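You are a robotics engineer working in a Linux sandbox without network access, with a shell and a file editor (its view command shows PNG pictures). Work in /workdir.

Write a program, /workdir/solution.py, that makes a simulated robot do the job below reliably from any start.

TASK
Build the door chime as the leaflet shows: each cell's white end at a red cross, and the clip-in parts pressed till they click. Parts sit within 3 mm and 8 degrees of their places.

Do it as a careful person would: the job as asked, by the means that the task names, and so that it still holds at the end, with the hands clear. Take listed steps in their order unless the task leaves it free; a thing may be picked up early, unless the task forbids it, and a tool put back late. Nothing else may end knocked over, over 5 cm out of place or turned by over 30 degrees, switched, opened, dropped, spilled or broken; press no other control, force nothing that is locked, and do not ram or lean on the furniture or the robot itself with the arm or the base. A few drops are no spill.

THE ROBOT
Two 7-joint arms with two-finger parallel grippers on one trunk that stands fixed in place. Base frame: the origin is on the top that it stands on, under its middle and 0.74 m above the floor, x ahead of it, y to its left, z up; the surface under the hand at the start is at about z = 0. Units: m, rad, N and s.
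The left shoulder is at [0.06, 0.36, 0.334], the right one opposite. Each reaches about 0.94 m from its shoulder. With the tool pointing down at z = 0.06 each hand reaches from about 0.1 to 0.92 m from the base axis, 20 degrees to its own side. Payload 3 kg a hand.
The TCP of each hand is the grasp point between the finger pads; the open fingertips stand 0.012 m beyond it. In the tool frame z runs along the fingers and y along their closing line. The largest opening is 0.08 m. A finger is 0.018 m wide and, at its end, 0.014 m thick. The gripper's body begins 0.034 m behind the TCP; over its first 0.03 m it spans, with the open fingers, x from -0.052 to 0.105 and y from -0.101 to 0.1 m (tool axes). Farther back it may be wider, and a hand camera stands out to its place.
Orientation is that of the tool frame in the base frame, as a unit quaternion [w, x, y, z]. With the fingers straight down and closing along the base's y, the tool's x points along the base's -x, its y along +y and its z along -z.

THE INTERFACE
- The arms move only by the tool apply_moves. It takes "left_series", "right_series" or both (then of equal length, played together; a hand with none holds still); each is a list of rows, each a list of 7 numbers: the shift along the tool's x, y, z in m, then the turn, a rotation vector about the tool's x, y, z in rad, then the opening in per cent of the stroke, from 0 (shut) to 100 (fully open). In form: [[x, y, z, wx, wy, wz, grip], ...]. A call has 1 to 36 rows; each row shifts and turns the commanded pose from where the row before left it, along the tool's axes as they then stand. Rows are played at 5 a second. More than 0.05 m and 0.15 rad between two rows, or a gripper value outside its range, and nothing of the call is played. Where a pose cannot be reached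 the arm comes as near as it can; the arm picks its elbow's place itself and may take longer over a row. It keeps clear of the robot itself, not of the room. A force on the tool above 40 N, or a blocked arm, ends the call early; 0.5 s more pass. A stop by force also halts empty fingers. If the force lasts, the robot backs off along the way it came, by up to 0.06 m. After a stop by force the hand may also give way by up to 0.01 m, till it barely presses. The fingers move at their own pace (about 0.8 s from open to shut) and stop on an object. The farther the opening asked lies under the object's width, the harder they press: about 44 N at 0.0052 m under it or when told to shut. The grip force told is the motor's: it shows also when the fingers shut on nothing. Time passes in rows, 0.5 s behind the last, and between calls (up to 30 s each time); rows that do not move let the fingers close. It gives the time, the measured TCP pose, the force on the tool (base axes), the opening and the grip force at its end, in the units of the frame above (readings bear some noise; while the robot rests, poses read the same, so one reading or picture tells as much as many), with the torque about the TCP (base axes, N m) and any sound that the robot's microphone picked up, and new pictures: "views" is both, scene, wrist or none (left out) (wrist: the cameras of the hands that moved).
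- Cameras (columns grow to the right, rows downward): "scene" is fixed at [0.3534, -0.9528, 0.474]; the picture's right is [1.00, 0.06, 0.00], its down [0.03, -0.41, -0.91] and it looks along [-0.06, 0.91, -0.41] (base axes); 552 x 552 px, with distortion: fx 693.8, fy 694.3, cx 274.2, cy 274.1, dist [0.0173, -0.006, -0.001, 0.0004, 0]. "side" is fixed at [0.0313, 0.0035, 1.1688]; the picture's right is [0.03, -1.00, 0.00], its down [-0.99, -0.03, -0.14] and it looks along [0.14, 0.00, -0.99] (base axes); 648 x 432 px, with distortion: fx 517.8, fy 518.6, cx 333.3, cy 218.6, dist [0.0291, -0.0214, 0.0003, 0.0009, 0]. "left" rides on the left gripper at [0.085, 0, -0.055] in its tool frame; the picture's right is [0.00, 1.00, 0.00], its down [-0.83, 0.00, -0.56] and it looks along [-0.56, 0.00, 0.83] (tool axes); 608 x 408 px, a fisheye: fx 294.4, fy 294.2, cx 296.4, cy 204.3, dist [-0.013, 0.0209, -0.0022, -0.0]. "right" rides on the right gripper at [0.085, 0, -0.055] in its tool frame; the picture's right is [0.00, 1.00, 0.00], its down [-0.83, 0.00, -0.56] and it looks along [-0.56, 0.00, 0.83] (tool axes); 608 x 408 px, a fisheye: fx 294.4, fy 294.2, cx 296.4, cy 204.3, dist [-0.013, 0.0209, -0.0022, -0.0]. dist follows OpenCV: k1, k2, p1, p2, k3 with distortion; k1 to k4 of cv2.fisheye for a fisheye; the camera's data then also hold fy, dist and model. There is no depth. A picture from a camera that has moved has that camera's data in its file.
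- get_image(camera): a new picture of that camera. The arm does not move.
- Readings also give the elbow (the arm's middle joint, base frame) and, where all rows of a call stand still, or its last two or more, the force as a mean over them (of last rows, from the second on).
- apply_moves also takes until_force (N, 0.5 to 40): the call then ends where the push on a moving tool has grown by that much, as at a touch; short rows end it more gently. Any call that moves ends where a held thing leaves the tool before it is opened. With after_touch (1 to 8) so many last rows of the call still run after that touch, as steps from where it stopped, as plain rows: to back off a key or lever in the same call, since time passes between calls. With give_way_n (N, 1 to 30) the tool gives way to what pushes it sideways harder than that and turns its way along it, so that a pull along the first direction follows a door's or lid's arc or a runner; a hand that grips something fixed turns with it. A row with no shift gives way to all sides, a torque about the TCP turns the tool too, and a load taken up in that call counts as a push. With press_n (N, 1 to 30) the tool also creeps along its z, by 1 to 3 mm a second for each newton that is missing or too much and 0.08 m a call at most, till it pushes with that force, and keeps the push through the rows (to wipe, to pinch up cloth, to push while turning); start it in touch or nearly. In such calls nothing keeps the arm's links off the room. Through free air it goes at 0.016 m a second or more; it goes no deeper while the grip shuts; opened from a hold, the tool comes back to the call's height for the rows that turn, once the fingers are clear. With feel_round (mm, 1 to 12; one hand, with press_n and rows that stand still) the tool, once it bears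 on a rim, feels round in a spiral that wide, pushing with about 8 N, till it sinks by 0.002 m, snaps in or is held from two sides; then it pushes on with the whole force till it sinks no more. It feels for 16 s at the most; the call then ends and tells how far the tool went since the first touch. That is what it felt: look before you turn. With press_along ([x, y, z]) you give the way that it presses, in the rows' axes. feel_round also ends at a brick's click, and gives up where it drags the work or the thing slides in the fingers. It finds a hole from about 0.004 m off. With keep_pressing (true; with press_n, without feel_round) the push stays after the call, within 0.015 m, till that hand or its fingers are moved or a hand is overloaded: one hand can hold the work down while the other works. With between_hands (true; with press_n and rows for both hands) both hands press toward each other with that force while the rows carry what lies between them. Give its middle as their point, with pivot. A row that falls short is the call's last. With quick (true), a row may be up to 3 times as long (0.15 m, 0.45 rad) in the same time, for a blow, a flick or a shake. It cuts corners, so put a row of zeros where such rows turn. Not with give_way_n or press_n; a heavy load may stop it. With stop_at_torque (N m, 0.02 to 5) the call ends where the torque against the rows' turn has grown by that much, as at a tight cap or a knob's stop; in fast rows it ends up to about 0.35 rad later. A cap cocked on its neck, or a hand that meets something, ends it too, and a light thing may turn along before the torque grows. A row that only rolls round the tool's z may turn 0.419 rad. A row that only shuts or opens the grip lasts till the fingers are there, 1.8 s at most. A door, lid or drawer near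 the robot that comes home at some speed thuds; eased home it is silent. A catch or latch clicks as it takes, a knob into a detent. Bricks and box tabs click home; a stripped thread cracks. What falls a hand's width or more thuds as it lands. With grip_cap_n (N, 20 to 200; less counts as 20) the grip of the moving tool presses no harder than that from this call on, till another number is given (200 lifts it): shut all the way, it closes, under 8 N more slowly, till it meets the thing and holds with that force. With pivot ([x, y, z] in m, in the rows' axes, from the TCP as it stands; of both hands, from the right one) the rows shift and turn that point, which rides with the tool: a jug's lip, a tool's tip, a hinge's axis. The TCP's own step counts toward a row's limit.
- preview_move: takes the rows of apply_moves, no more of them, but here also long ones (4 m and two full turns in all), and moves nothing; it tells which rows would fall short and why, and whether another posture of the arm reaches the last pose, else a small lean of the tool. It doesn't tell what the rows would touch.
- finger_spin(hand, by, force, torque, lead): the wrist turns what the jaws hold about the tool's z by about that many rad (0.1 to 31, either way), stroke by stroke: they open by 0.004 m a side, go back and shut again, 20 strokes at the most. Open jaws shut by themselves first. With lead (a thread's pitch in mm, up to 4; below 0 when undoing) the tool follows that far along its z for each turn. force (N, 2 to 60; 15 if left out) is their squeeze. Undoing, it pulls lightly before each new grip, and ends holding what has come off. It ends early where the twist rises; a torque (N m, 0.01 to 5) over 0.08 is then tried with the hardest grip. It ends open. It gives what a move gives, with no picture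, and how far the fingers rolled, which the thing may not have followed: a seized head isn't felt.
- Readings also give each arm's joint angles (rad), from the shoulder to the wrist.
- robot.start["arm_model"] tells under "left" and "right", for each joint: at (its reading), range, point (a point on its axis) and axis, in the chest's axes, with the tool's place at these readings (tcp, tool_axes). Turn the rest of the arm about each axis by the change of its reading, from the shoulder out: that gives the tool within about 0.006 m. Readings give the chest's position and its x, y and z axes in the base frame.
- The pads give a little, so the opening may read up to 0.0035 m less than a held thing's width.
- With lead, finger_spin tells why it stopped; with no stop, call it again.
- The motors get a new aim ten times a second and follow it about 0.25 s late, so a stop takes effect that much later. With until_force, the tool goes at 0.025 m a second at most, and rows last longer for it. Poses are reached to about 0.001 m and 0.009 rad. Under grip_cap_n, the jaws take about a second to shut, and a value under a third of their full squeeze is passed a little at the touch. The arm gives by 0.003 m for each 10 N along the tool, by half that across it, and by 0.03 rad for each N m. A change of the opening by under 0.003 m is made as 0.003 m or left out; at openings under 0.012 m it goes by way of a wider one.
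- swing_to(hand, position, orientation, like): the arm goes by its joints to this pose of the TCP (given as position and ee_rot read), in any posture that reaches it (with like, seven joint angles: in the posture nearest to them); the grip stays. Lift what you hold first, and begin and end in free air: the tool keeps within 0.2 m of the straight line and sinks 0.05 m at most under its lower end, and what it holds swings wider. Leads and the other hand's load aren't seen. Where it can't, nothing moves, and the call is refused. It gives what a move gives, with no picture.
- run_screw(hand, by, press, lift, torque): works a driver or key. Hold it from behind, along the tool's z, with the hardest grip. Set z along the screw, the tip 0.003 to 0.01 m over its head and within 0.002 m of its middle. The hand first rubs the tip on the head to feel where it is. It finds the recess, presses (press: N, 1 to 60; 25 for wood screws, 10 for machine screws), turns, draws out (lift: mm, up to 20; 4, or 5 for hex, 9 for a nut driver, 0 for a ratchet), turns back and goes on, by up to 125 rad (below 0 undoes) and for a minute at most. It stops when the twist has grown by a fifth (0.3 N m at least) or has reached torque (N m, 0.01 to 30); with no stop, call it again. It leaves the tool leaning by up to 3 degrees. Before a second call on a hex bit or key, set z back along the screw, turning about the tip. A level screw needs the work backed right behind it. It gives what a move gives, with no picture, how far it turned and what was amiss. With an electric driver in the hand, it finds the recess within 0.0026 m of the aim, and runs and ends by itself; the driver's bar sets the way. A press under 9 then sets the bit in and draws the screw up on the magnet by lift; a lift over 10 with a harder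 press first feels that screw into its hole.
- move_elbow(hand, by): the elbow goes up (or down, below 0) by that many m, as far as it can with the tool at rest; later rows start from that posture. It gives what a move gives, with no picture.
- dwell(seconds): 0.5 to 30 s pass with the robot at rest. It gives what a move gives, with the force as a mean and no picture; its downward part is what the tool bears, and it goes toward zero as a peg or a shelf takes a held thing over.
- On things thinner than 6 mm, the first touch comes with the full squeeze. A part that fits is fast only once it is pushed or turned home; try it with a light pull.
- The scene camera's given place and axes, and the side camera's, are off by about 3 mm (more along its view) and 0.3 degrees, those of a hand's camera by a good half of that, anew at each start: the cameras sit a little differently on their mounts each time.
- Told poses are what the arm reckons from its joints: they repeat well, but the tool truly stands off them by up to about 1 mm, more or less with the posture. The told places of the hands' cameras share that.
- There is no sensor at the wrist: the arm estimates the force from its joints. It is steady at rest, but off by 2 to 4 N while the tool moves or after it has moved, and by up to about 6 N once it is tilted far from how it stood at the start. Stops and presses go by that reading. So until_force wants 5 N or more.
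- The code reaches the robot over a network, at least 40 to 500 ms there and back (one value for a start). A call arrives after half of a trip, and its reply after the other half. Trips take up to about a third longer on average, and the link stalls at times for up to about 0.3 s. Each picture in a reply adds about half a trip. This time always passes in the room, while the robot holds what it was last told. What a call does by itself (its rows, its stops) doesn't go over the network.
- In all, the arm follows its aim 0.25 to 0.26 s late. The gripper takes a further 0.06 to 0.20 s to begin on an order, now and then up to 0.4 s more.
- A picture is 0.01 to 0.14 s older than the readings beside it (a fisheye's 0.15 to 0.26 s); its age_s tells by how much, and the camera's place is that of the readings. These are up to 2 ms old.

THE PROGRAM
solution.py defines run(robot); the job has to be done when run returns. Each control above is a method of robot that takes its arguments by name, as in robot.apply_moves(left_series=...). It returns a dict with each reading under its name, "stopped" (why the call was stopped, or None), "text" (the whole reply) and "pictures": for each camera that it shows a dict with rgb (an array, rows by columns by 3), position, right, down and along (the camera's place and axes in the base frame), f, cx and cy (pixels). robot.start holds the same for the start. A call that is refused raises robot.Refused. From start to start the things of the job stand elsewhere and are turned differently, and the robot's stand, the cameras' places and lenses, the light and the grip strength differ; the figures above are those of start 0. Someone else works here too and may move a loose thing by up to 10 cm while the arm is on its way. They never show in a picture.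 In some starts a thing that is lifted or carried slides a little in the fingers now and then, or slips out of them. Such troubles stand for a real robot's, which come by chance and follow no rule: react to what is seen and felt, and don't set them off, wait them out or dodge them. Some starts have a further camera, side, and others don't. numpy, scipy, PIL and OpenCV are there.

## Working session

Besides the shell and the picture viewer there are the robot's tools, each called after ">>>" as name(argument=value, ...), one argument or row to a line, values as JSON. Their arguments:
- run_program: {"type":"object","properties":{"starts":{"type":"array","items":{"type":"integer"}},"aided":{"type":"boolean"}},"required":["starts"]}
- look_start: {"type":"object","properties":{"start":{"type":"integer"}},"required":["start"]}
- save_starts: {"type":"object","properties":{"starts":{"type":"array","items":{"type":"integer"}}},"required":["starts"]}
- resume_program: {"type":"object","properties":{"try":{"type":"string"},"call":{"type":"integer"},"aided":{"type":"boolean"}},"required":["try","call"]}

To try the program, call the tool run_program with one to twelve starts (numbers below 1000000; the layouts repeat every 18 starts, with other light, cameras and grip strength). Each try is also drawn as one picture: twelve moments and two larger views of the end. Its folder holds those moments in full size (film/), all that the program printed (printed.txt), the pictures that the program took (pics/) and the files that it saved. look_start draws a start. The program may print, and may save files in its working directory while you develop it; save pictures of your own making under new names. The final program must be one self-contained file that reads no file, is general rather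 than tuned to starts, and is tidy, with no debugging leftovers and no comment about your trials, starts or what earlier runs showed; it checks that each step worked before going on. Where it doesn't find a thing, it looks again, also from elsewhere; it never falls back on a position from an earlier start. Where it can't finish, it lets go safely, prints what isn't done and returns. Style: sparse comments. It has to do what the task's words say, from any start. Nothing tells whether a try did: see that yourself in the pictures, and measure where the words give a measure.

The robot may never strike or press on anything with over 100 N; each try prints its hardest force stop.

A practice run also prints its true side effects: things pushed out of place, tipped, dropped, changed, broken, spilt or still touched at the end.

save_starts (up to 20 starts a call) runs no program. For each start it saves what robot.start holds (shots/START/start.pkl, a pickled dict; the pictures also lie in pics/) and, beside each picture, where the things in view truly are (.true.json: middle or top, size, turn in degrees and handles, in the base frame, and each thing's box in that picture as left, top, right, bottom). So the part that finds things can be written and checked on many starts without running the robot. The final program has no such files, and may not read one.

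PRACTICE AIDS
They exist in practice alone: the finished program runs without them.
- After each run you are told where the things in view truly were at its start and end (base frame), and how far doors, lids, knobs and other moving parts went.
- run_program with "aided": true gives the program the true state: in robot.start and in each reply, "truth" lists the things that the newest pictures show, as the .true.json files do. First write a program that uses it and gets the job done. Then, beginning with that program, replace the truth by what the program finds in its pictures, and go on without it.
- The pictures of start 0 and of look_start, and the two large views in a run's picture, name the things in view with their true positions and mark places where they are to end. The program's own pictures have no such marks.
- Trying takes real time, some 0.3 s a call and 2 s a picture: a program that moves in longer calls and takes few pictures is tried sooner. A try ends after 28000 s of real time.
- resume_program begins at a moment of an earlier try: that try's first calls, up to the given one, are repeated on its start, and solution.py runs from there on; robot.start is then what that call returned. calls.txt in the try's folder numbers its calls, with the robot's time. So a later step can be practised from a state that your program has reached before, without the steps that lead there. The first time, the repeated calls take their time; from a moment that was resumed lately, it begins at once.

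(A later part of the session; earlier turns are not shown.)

View /workdir/v/a.png

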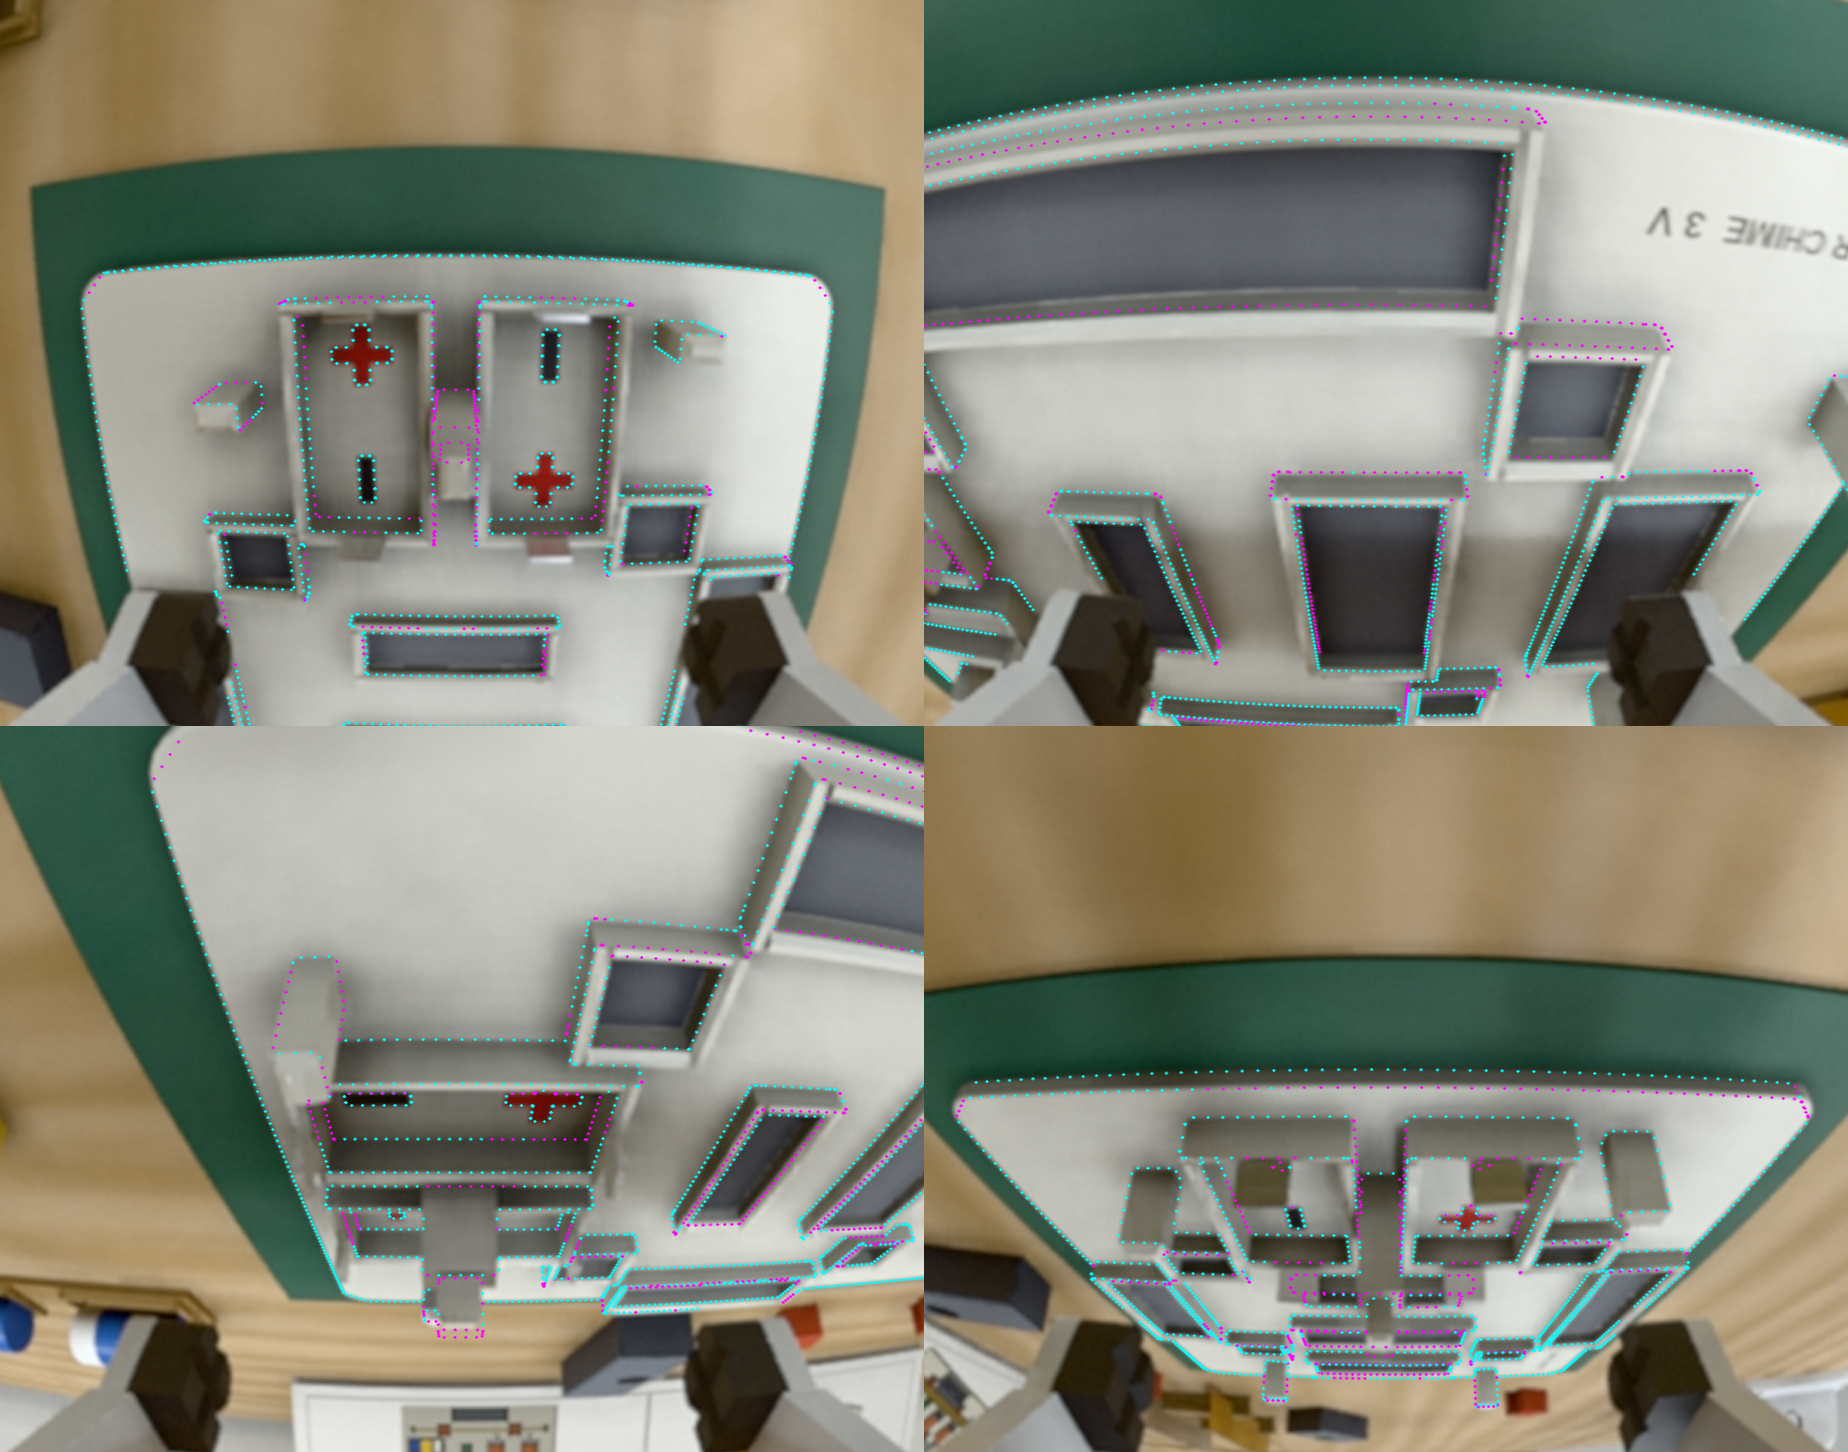

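```bash
cd /workdir; cat > m_plate3.py <<'E'
from ba import *
D=dict(top=6,hw=120,hh=92,play=0.4,wall=2.6,rim=5.5,ch=1.6,fl=0.8,c1=-79,c2=-27,t=19,cell=83,cv=21,rv=77,mv=50,m1=46.9,m2=55.2,cl=30,crim=9,cch=1.5,cwall=2.6,ca=25.4,cb=13.4,px=15,arm=7,aw=1.8,
 s1=88.5,s2=103.5,sh=24,sw=3,sl=5,pw=7,pl=4,ph=33,gw=4,gl=2.5,gh=41,tabh=23,tabw=5,tabu=26.5,bot=2)
def plate(d):
    g=type('g',(),d); P=[]
    c=8; arc=[(g.hw-c+c*np.cos(a),g.hh-c+c*np.sin(a)) for a in np.radians([0,30,60,90])]
    P.append(Prism(arc+[(-x,y) for x,y in arc[::-1]]+[(-x,-y) for x,y in arc]+[(x,-y) for x,y in arc[::-1]],2,(g.bot,g.top),'white'))
    P.append(block(about(142),about(107),(0,g.bot),'mat',traced=False))
    def pocket(u,v,a,b,rim,ch,wall,floor=True):
        z=g.top
        for s in (1,-1):
            prof=[(0,0),(wall,0),(wall,rim),(ch,rim),(0,rim-ch*0.99)]
            P.append(Prism([(v+s*(b+x),z+y) for x,y in prof],0,about(a+wall,u),'white'))
            P.append(Prism([(z+y,u+s*(a+x)) for x,y in prof],1,about(b+wall,v),'white'))
        if floor: P.append(block(about(a,u),about(b,v),(z,z+g.fl),'floor'))
    def pk(u,v,a,b): pocket(u,v,a+g.play,b+g.play,g.rim,g.ch,g.wall)
    pk(g.c1,0,12,g.cl);pk(g.c2,0,12,g.cl);pk(g.t,0,7,24);pk(0,g.rv,31,10);pk(0,-g.rv,42,10)
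    for s in (1,-1):
        pk(s*g.m1,g.mv,8,9);pk(s*g.m2,-g.mv,8,9);pocket(g.cell,s*g.cv,g.ca,g.cb,g.crim,g.cch,g.cwall,False)
        P.append(block(about(g.arm,g.cell+s*g.px),about(g.aw,s*g.cv),(g.top,g.top+.05),'red'))
        P.append(block(about(g.aw,g.cell+s*g.px),about(g.arm,s*g.cv),(g.top,g.top+.05),'red'))
        P.append(block(about(6,g.cell-s*g.px),about(g.aw,s*g.cv),(g.top,g.top+.05),'black'))
        P.append(block(about(g.sw,s*g.s1),about(g.sl,g.mv),(g.top,g.sh),'white'));P.append(block(about(g.sw,s*g.s2),about(g.sl,-g.mv),(g.top,g.sh),'white'))
        for t in (1,-1): P.append(block(about(0.5,g.cell+t*g.tabu),about(g.tabw,s*g.cv),(g.top+g.crim-1,g.tabh),'steel'))
    P.append(block(about(g.pw,g.cell),about(g.pl),(g.top,g.ph),'white'));P.append(block(about(g.gw,g.cell),about(g.gl),(g.ph,g.gh),'white'))
    return Shape(P)
if __name__=='__main__':
  fs=sorted(glob.glob('runs/006_start3/p*plate.pkl'))+sorted(glob.glob('runs/006_start3/p*low.pkl'))
  views=[View(pic(f),0.08,nudged(CAMERA,np.array([-.0012,0,.0015,0,-.003,0]))) for f in fs]
  T=frame((0.345,0.02,0),rot(-90*DEG*EZ)); oth=[(TABLE,np.eye(4))]
  _,poses=pickle.load(open('plate_fit.pkl','rb'))
  free=[k for k in D if k not in('hw','top')]
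  D,poses=bundle(plate,D,free,views,poses,oth,reaches=(3,3,2,2,1.5),folds=True,dsig=0.5)
  for v,P in zip(views,poses):
    m=inverse(v.tool)@T@inverse(P)@v.pose
    print(step_between(CAMERA,m)*[1e3,1e3,1e3,57.3,57.3,57.3])
  sh=plate(D); ims=[]
  for i,c,s in ((13,(260,130),(230,170)),(14,(240,220),(230,170)),(15,(300,220),(230,170)),(12,(300,190),(230,170))):
    o=Outline(views[i],sh,poses[i],oth); o.search(poses[i],2); ims.append(draw(views[i],[(o,poses[i])],4,c,s))
  save('v/a.png',grid(ims,2))
  pickle.dump((D,poses),open('plate_fit3.pkl','wb'))
E
python3 m_plate3.py
```

```text
rms 0.279 {'hh': 92.02, 'play': 0.13, 'wall': 2.88, 'rim': 6.03, 'ch': 1.48, 'fl': 4.51, 'c1': -78.73, 'c2': -26.84, 't': 18.98, 'cell': 83.08, 'cv': 21.05, 'rv': 76.64, 'mv': 50.11, 'm1': 46.93, 'm2': 55.25, 'cl': 29.85, 'crim': 8.89, 'cch': 1.29, 'cwall': 2.81, 'ca': 25.54, 'cb': 13.3, 'px': 15.02, 'arm': 6.89, 'aw': 1.82, 's1': 89.05, 's2': 104.17, 'sh': 24.09, 'sw': 3.12, 'sl': 4.99, 'pw': 7.13, 'pl': 4.63, 'ph': 32.65, 'gw': 4.01, 'gl': 2.56, 'gh': 41.16, 'tabh': 24.21, 'tabw': 4.91, 'tabu': 26.42, 'bot': 1.43}
[-2.69 -0.54  0.59  0.08  0.04  0.12]
[-2.57  0.14  1.07  0.06  0.11  0.12]
[-2.42  0.76  1.05  0.05 -0.04  0.1 ]
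[-3.32  0.48  1.    0.08 -0.05  0.08]
[-2.6   0.84  1.04  0.16 -0.17  0.11]
[-3.07  0.59  0.98  0.08 -0.08  0.07]
[-2.89  0.7   0.58  0.12  0.01  0.12]
[-1.88  0.47  1.26 -0.02 -0.26  0.04]
[-2.39  0.82  1.04  0.06 -0.08  0.1 ]
[-2.53  0.99  0.97  0.17 -0.03  0.1 ]
[-1.04 -0.42  0.76 -0.05  0.    0.09]
[-1.1  -0.04  1.32  0.08 -0.06  0.14]
[-1.5   0.01  1.1   0.13 -0.09  0.13]
[ 0.26 -0.4   1.16  0.21 -0.16  0.08]
[-0.13 -0.07  0.4   0.05 -0.09  0.07]
[-0.32  0.94 -0.1   0.35 -0.08  0.05]
```

View /workdir/v/a.png

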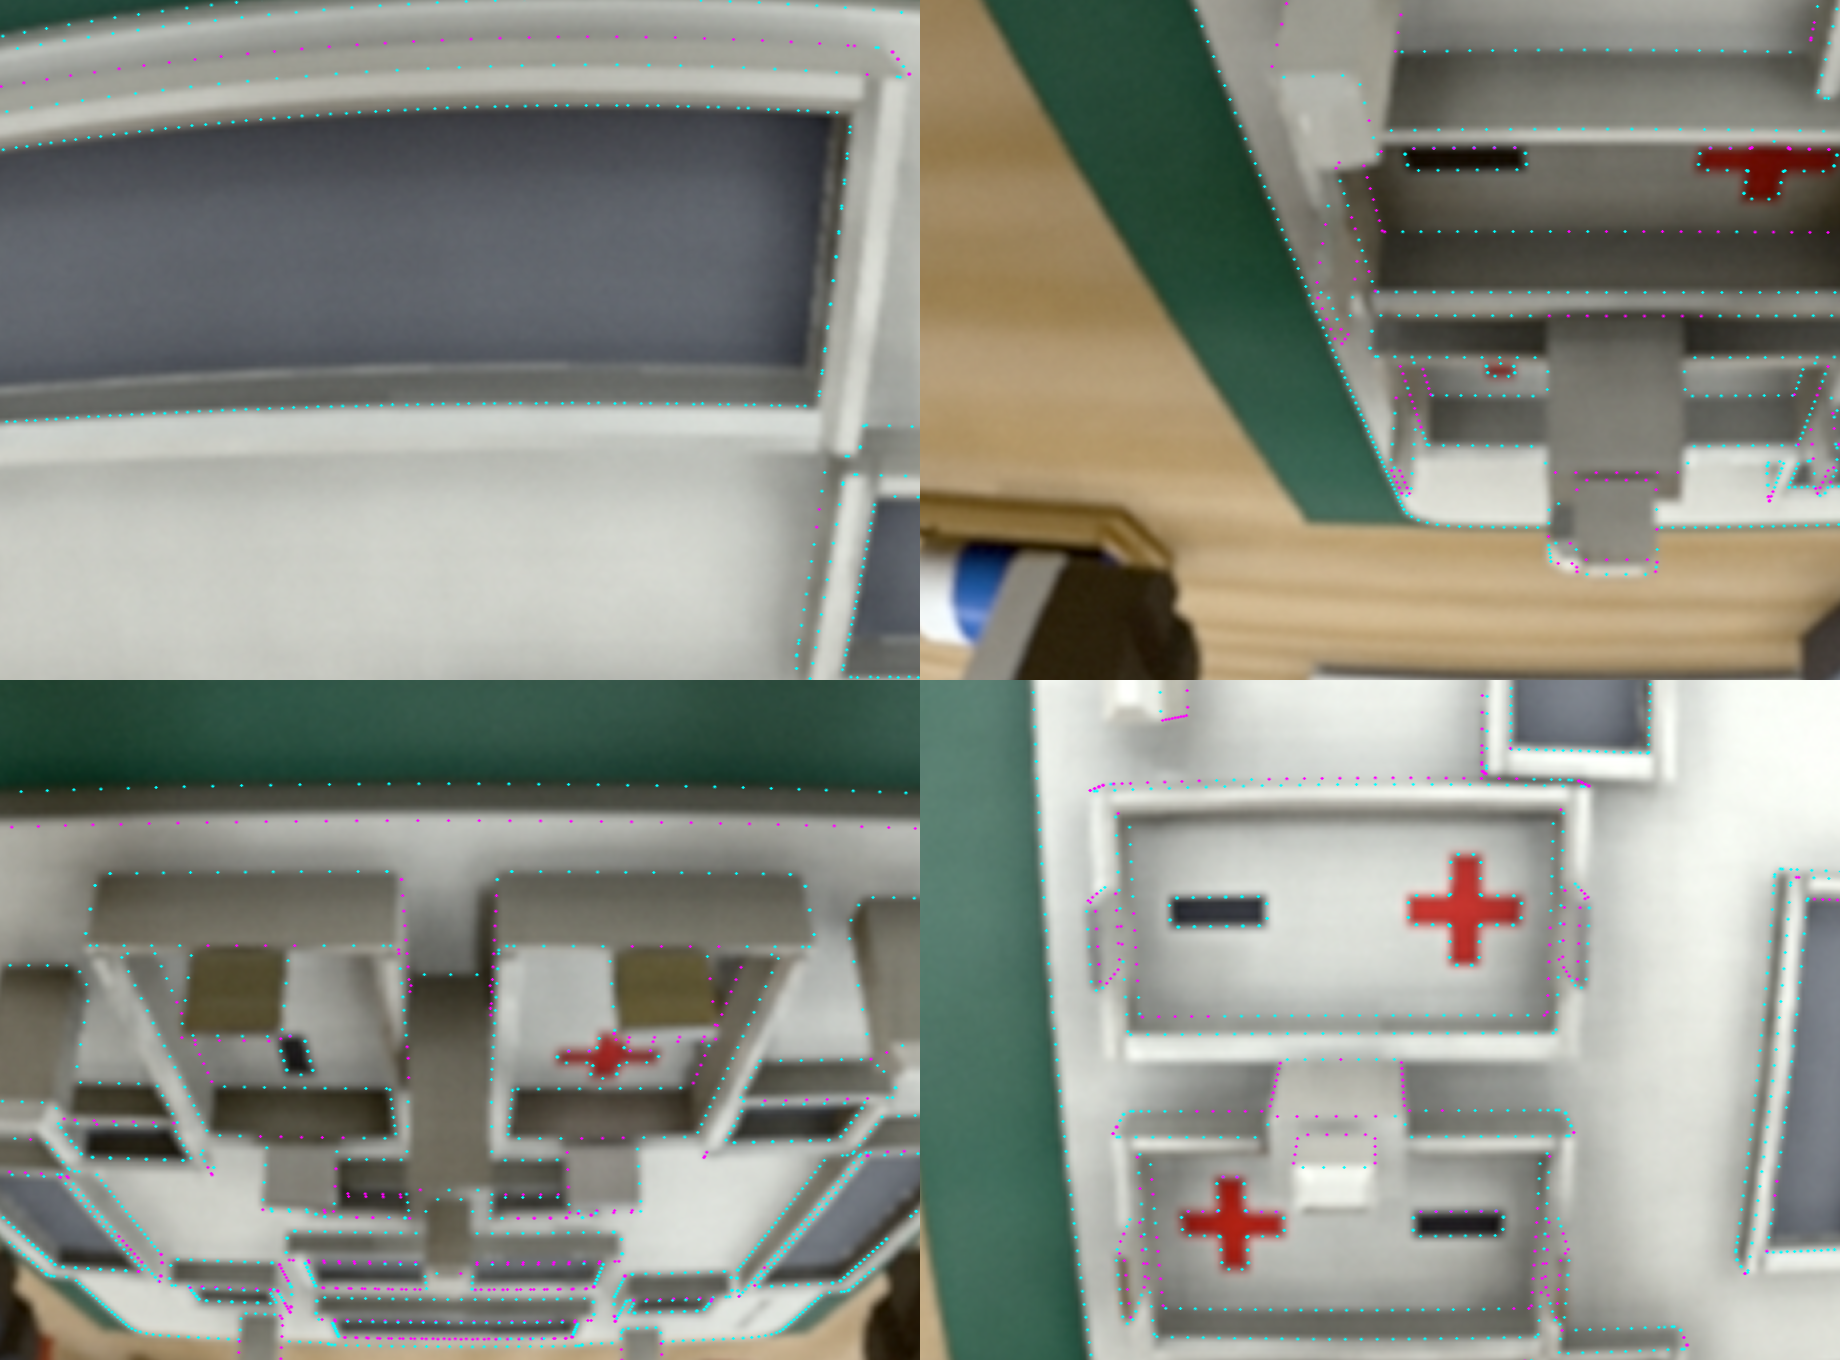

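```bash
cd /workdir; cat > m_parts.py <<'E'
from ba import *
oth=[(TABLE,np.eye(4))]
MR=nudged(CAMERA,np.array([-.0019,0.0002,.0003,.0015,-.0008,.0017]))
def V(pat,m=MR): return [View(pic(f),0.08,m) for p in pat.split() for f in sorted(glob.glob(p))]
def G(d): return type('g',(),d)
def coil(d):
    g=G(d); return Shape([block(about(12),about(g.bl),(0,g.bh),'black'),block(about(g.cw),(g.ci,g.co),(g.bh,33),'black'),block(about(g.cw),(-g.co,-g.ci),(g.bh,33),'black'),
      rod(1,(g.z,0),g.r,about(g.ci),'copper'),rod(1,(g.z,0),g.pr,about(g.pl),'steel',sides=10)])
def term(d):
    g=G(d); return Shape([block(about(g.w),about(24),(0,g.h),'green')]+[rod(2,(0,y*g.p),g.r,(g.h,22),'steel',sides=10) for y in(-1,0,1)])
def mount(d):
    g=G(d); return Shape([block(about(g.a),about(g.b),(0,g.f),'red')]+[Prism([(s*g.s,g.f),(s*g.b,g.f),(s*g.b,g.h),(s*(g.s+g.c),g.h),(s*g.s,g.h-g.c)],0,about(g.a),'red') for s in(1,-1)])
def res(d):
    g=G(d); return Shape([block(about(g.l),about(g.w),(0,g.h),'grey'),rod(1,(g.z,0),g.r,about(g.w+.05),'black')])
def strap(d):
    g=G(d); return Shape([block(about(g.w),(s*g.b,s*32),(0,12),'yellow') for s in(1,-1)]+[block((s*g.a,s*g.w),about(g.b),(0,12),'yellow') for s in(1,-1)]+[block(about(g.a),about(g.b),(11,11.9),'black')])
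def cell(d):
    g=G(d); return Shape([rod(0,(0,13),g.r,(g.e0,g.m),'blue',sides=24),rod(0,(0,13),g.r,(g.m,g.e1),'white',sides=24),rod(0,(0,13),3.5,(g.e1,g.e1+1),'steel',sides=8,traced=False)])
def lying(c,yaw,axes,mid): # truth pose guess
    R=rot(yaw*DEG*EZ)@axes; return frame(np.array(c)-R@np.array(mid)*MM,R)
ims=[]
def job(name,build,D,views,c,axes,mid,k=3,size=(160,130)):
    sh=build(D); best=[]
    cs=c if isinstance(c,list) else [c]*len(views)
    poses=[]
    for v,(cc,yaw) in zip(views,cs):
        tr=[fit([v],sh,lying(cc,yaw+y,axes,mid),oth,[.003,.003,.001,.003,.003,.05],reaches=(8,4,2)) for y in (0,90,180,270)]
        i=np.argmax([q for _,q in tr]); poses.append(tr[i][0]); print(name,i*90,np.round([q for _,q in tr],2),(apply(tr[i][0],np.array(mid)*MM)-cc)*1e3)
    D,poses=bundle(build,D,list(D),views,poses,oth,reaches=(3,3,2,2),dsig=1,psig=(.002,.002,.0007,.002,.002,.02))
    sh=build(D)
    for v,P in list(zip(views,poses))[:4]:
        o=Outline(v,sh,P,oth); o.search(P,2); ims.append(draw(v,[(o,P)],k,v.project(apply(P,sh.middle)),size))
XUP=rot(-90*DEG*EY); YUP=rot(90*DEG*EX); I=np.eye(3)
c1=((0.379,-0.423,0.012),-95);c2=((0.295,-0.282,0.012),150)
job('coil',coil,dict(bl=30,bh=7,cw=11,ci=24,co=27,z=22,r=10,pr=2.5,pl=42),V('runs/003_start3/p022*.pkl runs/003_start3/p023*.pkl runs/003_start3/p024*.pkl runs/003_start3/p020*.pkl'),[c1,c1,c2,c2],XUP,(0,0,16.5))
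job('term',term,dict(w=7,h=20,p=15,r=3.7),V('runs/006_start3/p*term.pkl'),((0.376,-0.36,0.007),-102),XUP,(0,0,11))
job('mount',mount,dict(a=8,b=9,f=12,s=2,c=2,h=23),V('runs/006_start3/p*mount.pkl',CAMERA),((0.491,0.181,0.008),109),XUP,(0,0,11.5))
job('res',res,dict(l=31,w=10,h=34,z=22,r=7),V('runs/006_start3/p*sres.pkl',CAMERA),((0.387,0.312,0.01),122),YUP,(0,0,17))
job('strap',strap,dict(w=9,a=4.4,b=2.9),V('runs/006_start3/p*strap.pkl'),((0.309,-0.184,0.006),-89),I,(0,0,6))
job('cell',cell,dict(r=13,e0=-25,m=12,e1=24),V('runs/006_start3/p*cell.pkl'),((0.472,-0.197,0.017),180),I,(0,0,13))
ims=ims[:4]+ims[4:8:3]+ims[8:12:3]+ims[12:16:3]+ims[16:17]+ims[18:22:3]
save('v/a.png',grid(ims[:12],4))
E
python3 m_parts.py
```

```text
coil 180 [0.14 0.1  0.69 0.06] [ 3.35 -1.7  -3.29]
coil 180 [0.22 0.09 0.6  0.03] [ 1.95  0.06 -2.39]
coil 180 [0.38 0.11 0.42 0.12] [ 1.76  0.87 -2.54]
coil 0 [0.41 0.08 0.4  0.13] [2.16 1.79 1.2 ]
rms 0.365 {'bl': 30.33, 'bh': 6.54, 'cw': 11.07, 'ci': 22.9, 'co': 26.55, 'z': 20.5, 'r': 10.99, 'pr': 2.06, 'pl': 43.1}
term 180 [0.76 0.03 0.88 0.  ] [ 0.66 -0.3  -0.95]
term 0 [0.82 0.05 0.72 0.02] [ 2.01  2.25 -0.65]
term 0 [0.8  0.03 0.75 0.03] [ 0.69  1.99 -1.15]
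term 0 [0.97 0.05 0.88 0.03] [ 0.95  2.43 -1.24]
rms 0.286 {'w': 7.31, 'h': 19.73, 'p': 15.25, 'r': 1.63}
mount 0 [0.83 0.46 0.78 0.47] [-0.87 -0.34 -0.99]
mount 0 [0.98 0.44 0.86 0.34] [-1.    0.03 -1.11]
mount 180 [0.51 0.47 0.51 0.5 ] [-0.47  0.05 -0.82]
mount 0 [0.79 0.62 0.68 0.53] [-0.12  0.47 -0.78]
rms 0.307 {'a': 7.98, 'b': 8.94, 'f': 11.58, 's': 1.7, 'c': 1.99, 'h': 22.56}
res 0 [0.92 0.05 0.77 0.04] [-0.35  0.41 -1.32]
res 0 [0.78 0.08 0.72 0.07] [-0.4   0.01 -1.39]
res 0 [0.94 0.04 0.82 0.05] [ 0.03  0.52 -1.33]
res 0 [0.86 0.05 0.8  0.04] [ 0.61  0.32 -1.94]
rms 0.293 {'l': 30.99, 'w': 9.92, 'h': 33.7, 'z': 21.76, 'r': 7.4}
strap 0 [0.8  0.06 0.8  0.06] [0.79 0.15 0.07]
strap 180 [0.83 0.14 0.83 0.14] [ 0.78 -0.39 -0.08]
rms 0.299 {'w': 8.95, 'a': 4.24, 'b': 2.67}
cell 270 [0.13 0.8  0.13 0.82] [-0.06  0.92 -1.1 ]
cell 90 [0.21 0.96 0.28 0.96] [ 2.04  0.22 -0.85]
cell 270 [0.13 0.72 0.13 0.73] [ 0.1  -0.89  1.44]
cell 270 [0.03 0.71 0.03 0.9 ] [-0.33  3.21 -1.67]
rms 0.364 {'r': 13.04, 'e0': -24.98, 'm': 12.23, 'e1': 23.85}
```

View /workdir/v/a.png

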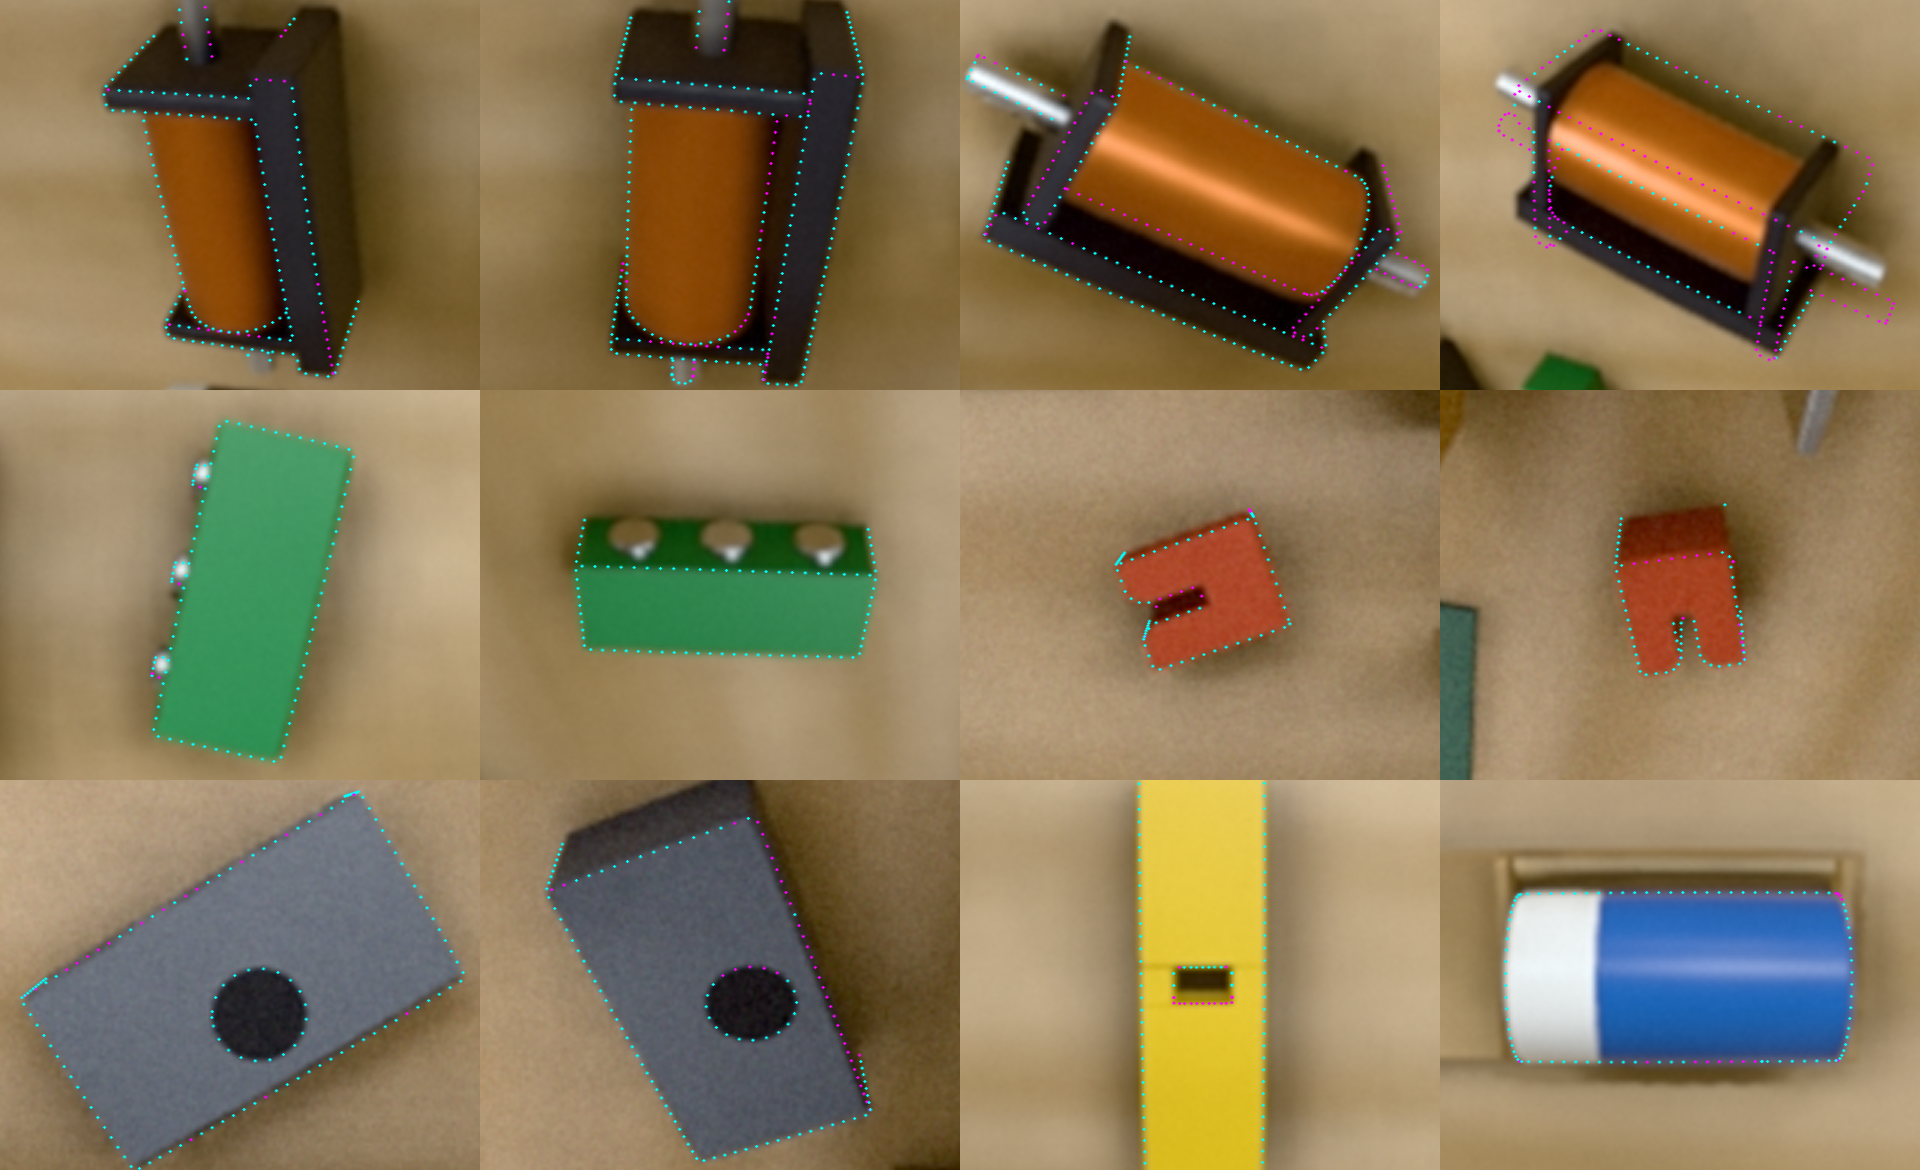

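```bash
cd /workdir; ls; ls src runs; wc -l src/* *.py; cat src/a_geom.py
```

```text
ba.py
dev.py
kin0.py
lib0.py
m_parts.py
m_plate.py
m_plate2.py
m_plate3.py
pics
plate_fit.pkl
plate_fit3.pkl
runs
shots
solution.py
src
start0
truth.py
v
vis.py
runs:
002_start10
003_start3
005_start3
006_start3

src:
a_geom.py
b_models.py
c_view.py
  127 src/a_geom.py
   25 src/b_models.py
  156 src/c_view.py
   33 ba.py
   29 dev.py
   17 kin0.py
   40 lib0.py
   42 m_parts.py
   38 m_plate.py
   18 m_plate2.py
   41 m_plate3.py
   75 solution.py
   15 truth.py
   19 vis.py
  675 total
"""Builds the door chime: finds each part with the hand cameras, stands it up and presses it into its place."""
import itertools

import cv2
import numpy as np
from scipy.spatial.transform import Rotation

MM = 0.001
DEG = np.pi / 180
EX, EY, EZ = np.eye(3)


# ---------------------------------------------------------------- geometry

def rot(vector):
    return Rotation.from_rotvec(vector).as_matrix()


def frame(place=(0, 0, 0), axes=None):
    pose = np.eye(4)
    pose[:3, 3] = place
    if axes is not None:
        pose[:3, :3] = axes
    return pose


def inverse(pose):
    return frame(-pose[:3, :3].T @ pose[:3, 3], pose[:3, :3].T)


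def apply(pose, points):
    return np.asarray(points) @ pose[:3, :3].T + pose[:3, 3]


def shifted(pose, by):
    return frame(by) @ pose


def nudged(pose, step):
    """The pose after a shift (step[:3]) and a turn about its own origin (step[3:]), both in outer axes."""
    return frame(pose[:3, 3] + step[:3], rot(step[3:]) @ pose[:3, :3])


def step_between(start, end):
    turn = Rotation.from_matrix(end[:3, :3] @ start[:3, :3].T).as_rotvec()
    return np.r_[end[:3, 3] - start[:3, 3], turn]


def gap(start, end):
    step = step_between(start, end)
    return np.linalg.norm(step[:3]), np.linalg.norm(step[3:])


def unit(vectors):
    return vectors / (np.linalg.norm(vectors, axis=-1, keepdims=True) + 1e-12)


class Prism:
    """A convex outline drawn out along one axis; sizes in mm. The outline's axes follow that axis cyclically."""

    def __init__(self, outline, axis, span, paint, smooth=False, traced=True):
        outline = np.array(outline, float)
        count = len(outline)
        ends = [np.roll(np.c_[np.full(count, end), outline], axis, 1) for end in span]
        self.corners = np.vstack(ends) * MM
        this, after = np.arange(count), (np.arange(count) + 1) % count
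        self.edges = self.corners[np.r_[np.c_[this, after], np.c_[this, after] + count, np.c_[this, this + count]]]
        along = np.eye(3)[axis]
        normals = np.vstack([unit(np.cross(self.corners[after] - self.corners[this], along)), along, along])
        on_plane = self.corners[np.r_[this, 0, count]]
        normals *= np.sign(np.sum(normals * (on_plane - self.corners.mean(0)), 1))[:, None]
        self.planes = np.c_[normals, np.sum(normals * on_plane, 1)]
        self.curved = np.r_[np.full(count, smooth), False, False]
        self.paint, self.traced = paint, traced


def block(x, y, z, paint, **options):
    return Prism([(x[0], y[0]), (x[1], y[0]), (x[1], y[1]), (x[0], y[1])], 2, z, paint, **options)


def rod(axis, middle, radius, span, paint, sides=20, **options):
    angles = (np.arange(sides) + 0.5) * 2 * np.pi / sides
    outline = np.c_[np.cos(angles), np.sin(angles)] * radius * 2 / (1 + np.cos(np.pi / sides)) + middle
    return Prism(outline, axis, span, paint, smooth=True, **options)


def about(half, middle=0.0):
    return middle - half, middle + half


class Shape:
    """A rigid thing made of prisms."""

    def __init__(self, prisms):
        self.prisms = prisms
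        sizes = [len(prism.planes) for prism in prisms]
        self.first = np.cumsum([0] + sizes[:-1])
        self.planes = np.vstack([prism.planes for prism in prisms])
        self.paint = np.repeat([PAINTS.index(prism.paint) for prism in prisms], sizes)
        self.curved = np.concatenate([prism.curved for prism in prisms])
        self.corners = np.vstack([prism.corners for prism in prisms])
        self.bounds = np.array([(prism.corners.min(0), prism.corners.max(0)) for prism in prisms])
        self.middle = (self.corners.min(0) + self.corners.max(0)) / 2
        self.radius = np.linalg.norm(self.corners - self.middle, axis=1).max()

    def edge_points(self, spacing):
        """Points on the traced edges, and the edges' directions there."""
        edges = np.vstack([prism.edges for prism in self.prisms if prism.traced])
        runs = edges[:, 1] - edges[:, 0]
        counts = np.round(np.linalg.norm(runs, axis=1) / spacing + 0.2).astype(int)
        which = np.repeat(np.arange(len(edges)), counts)
        share = (np.arange(len(which)) - np.repeat(np.cumsum(counts) - counts, counts) + 0.5) / counts[which]
        return edges[which, 0] + runs[which] * share[:, None], unit(runs[which])

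    def cast(self, origin, rays):
        """How far each ray goes till it meets the shape, and the face that it meets."""
        depth, face = np.full(len(rays), np.inf), np.zeros(len(rays), int)
        near = np.flatnonzero(np.linalg.norm(np.cross(rays, self.middle - origin), axis=1) < self.radius)
        for chunk in np.array_split(near, len(near) // 2000 + 1):
            slope = rays[chunk] @ self.planes[:, :3].T + 1e-12
            reach = (self.planes[:, 3] - self.planes[:, :3] @ origin) / slope
            entering = np.where(slope < 0, reach, -np.inf)
            enter = np.maximum.reduceat(entering, self.first, axis=1)
            leave = np.minimum.reduceat(np.where(slope > 0, reach, np.inf), self.first, axis=1)
            depth[chunk] = np.where((enter < leave) & (enter > 0), enter, np.inf).min(1)
            face[chunk] = (entering == depth[chunk, None]).argmax(1)
        return depth, face
```

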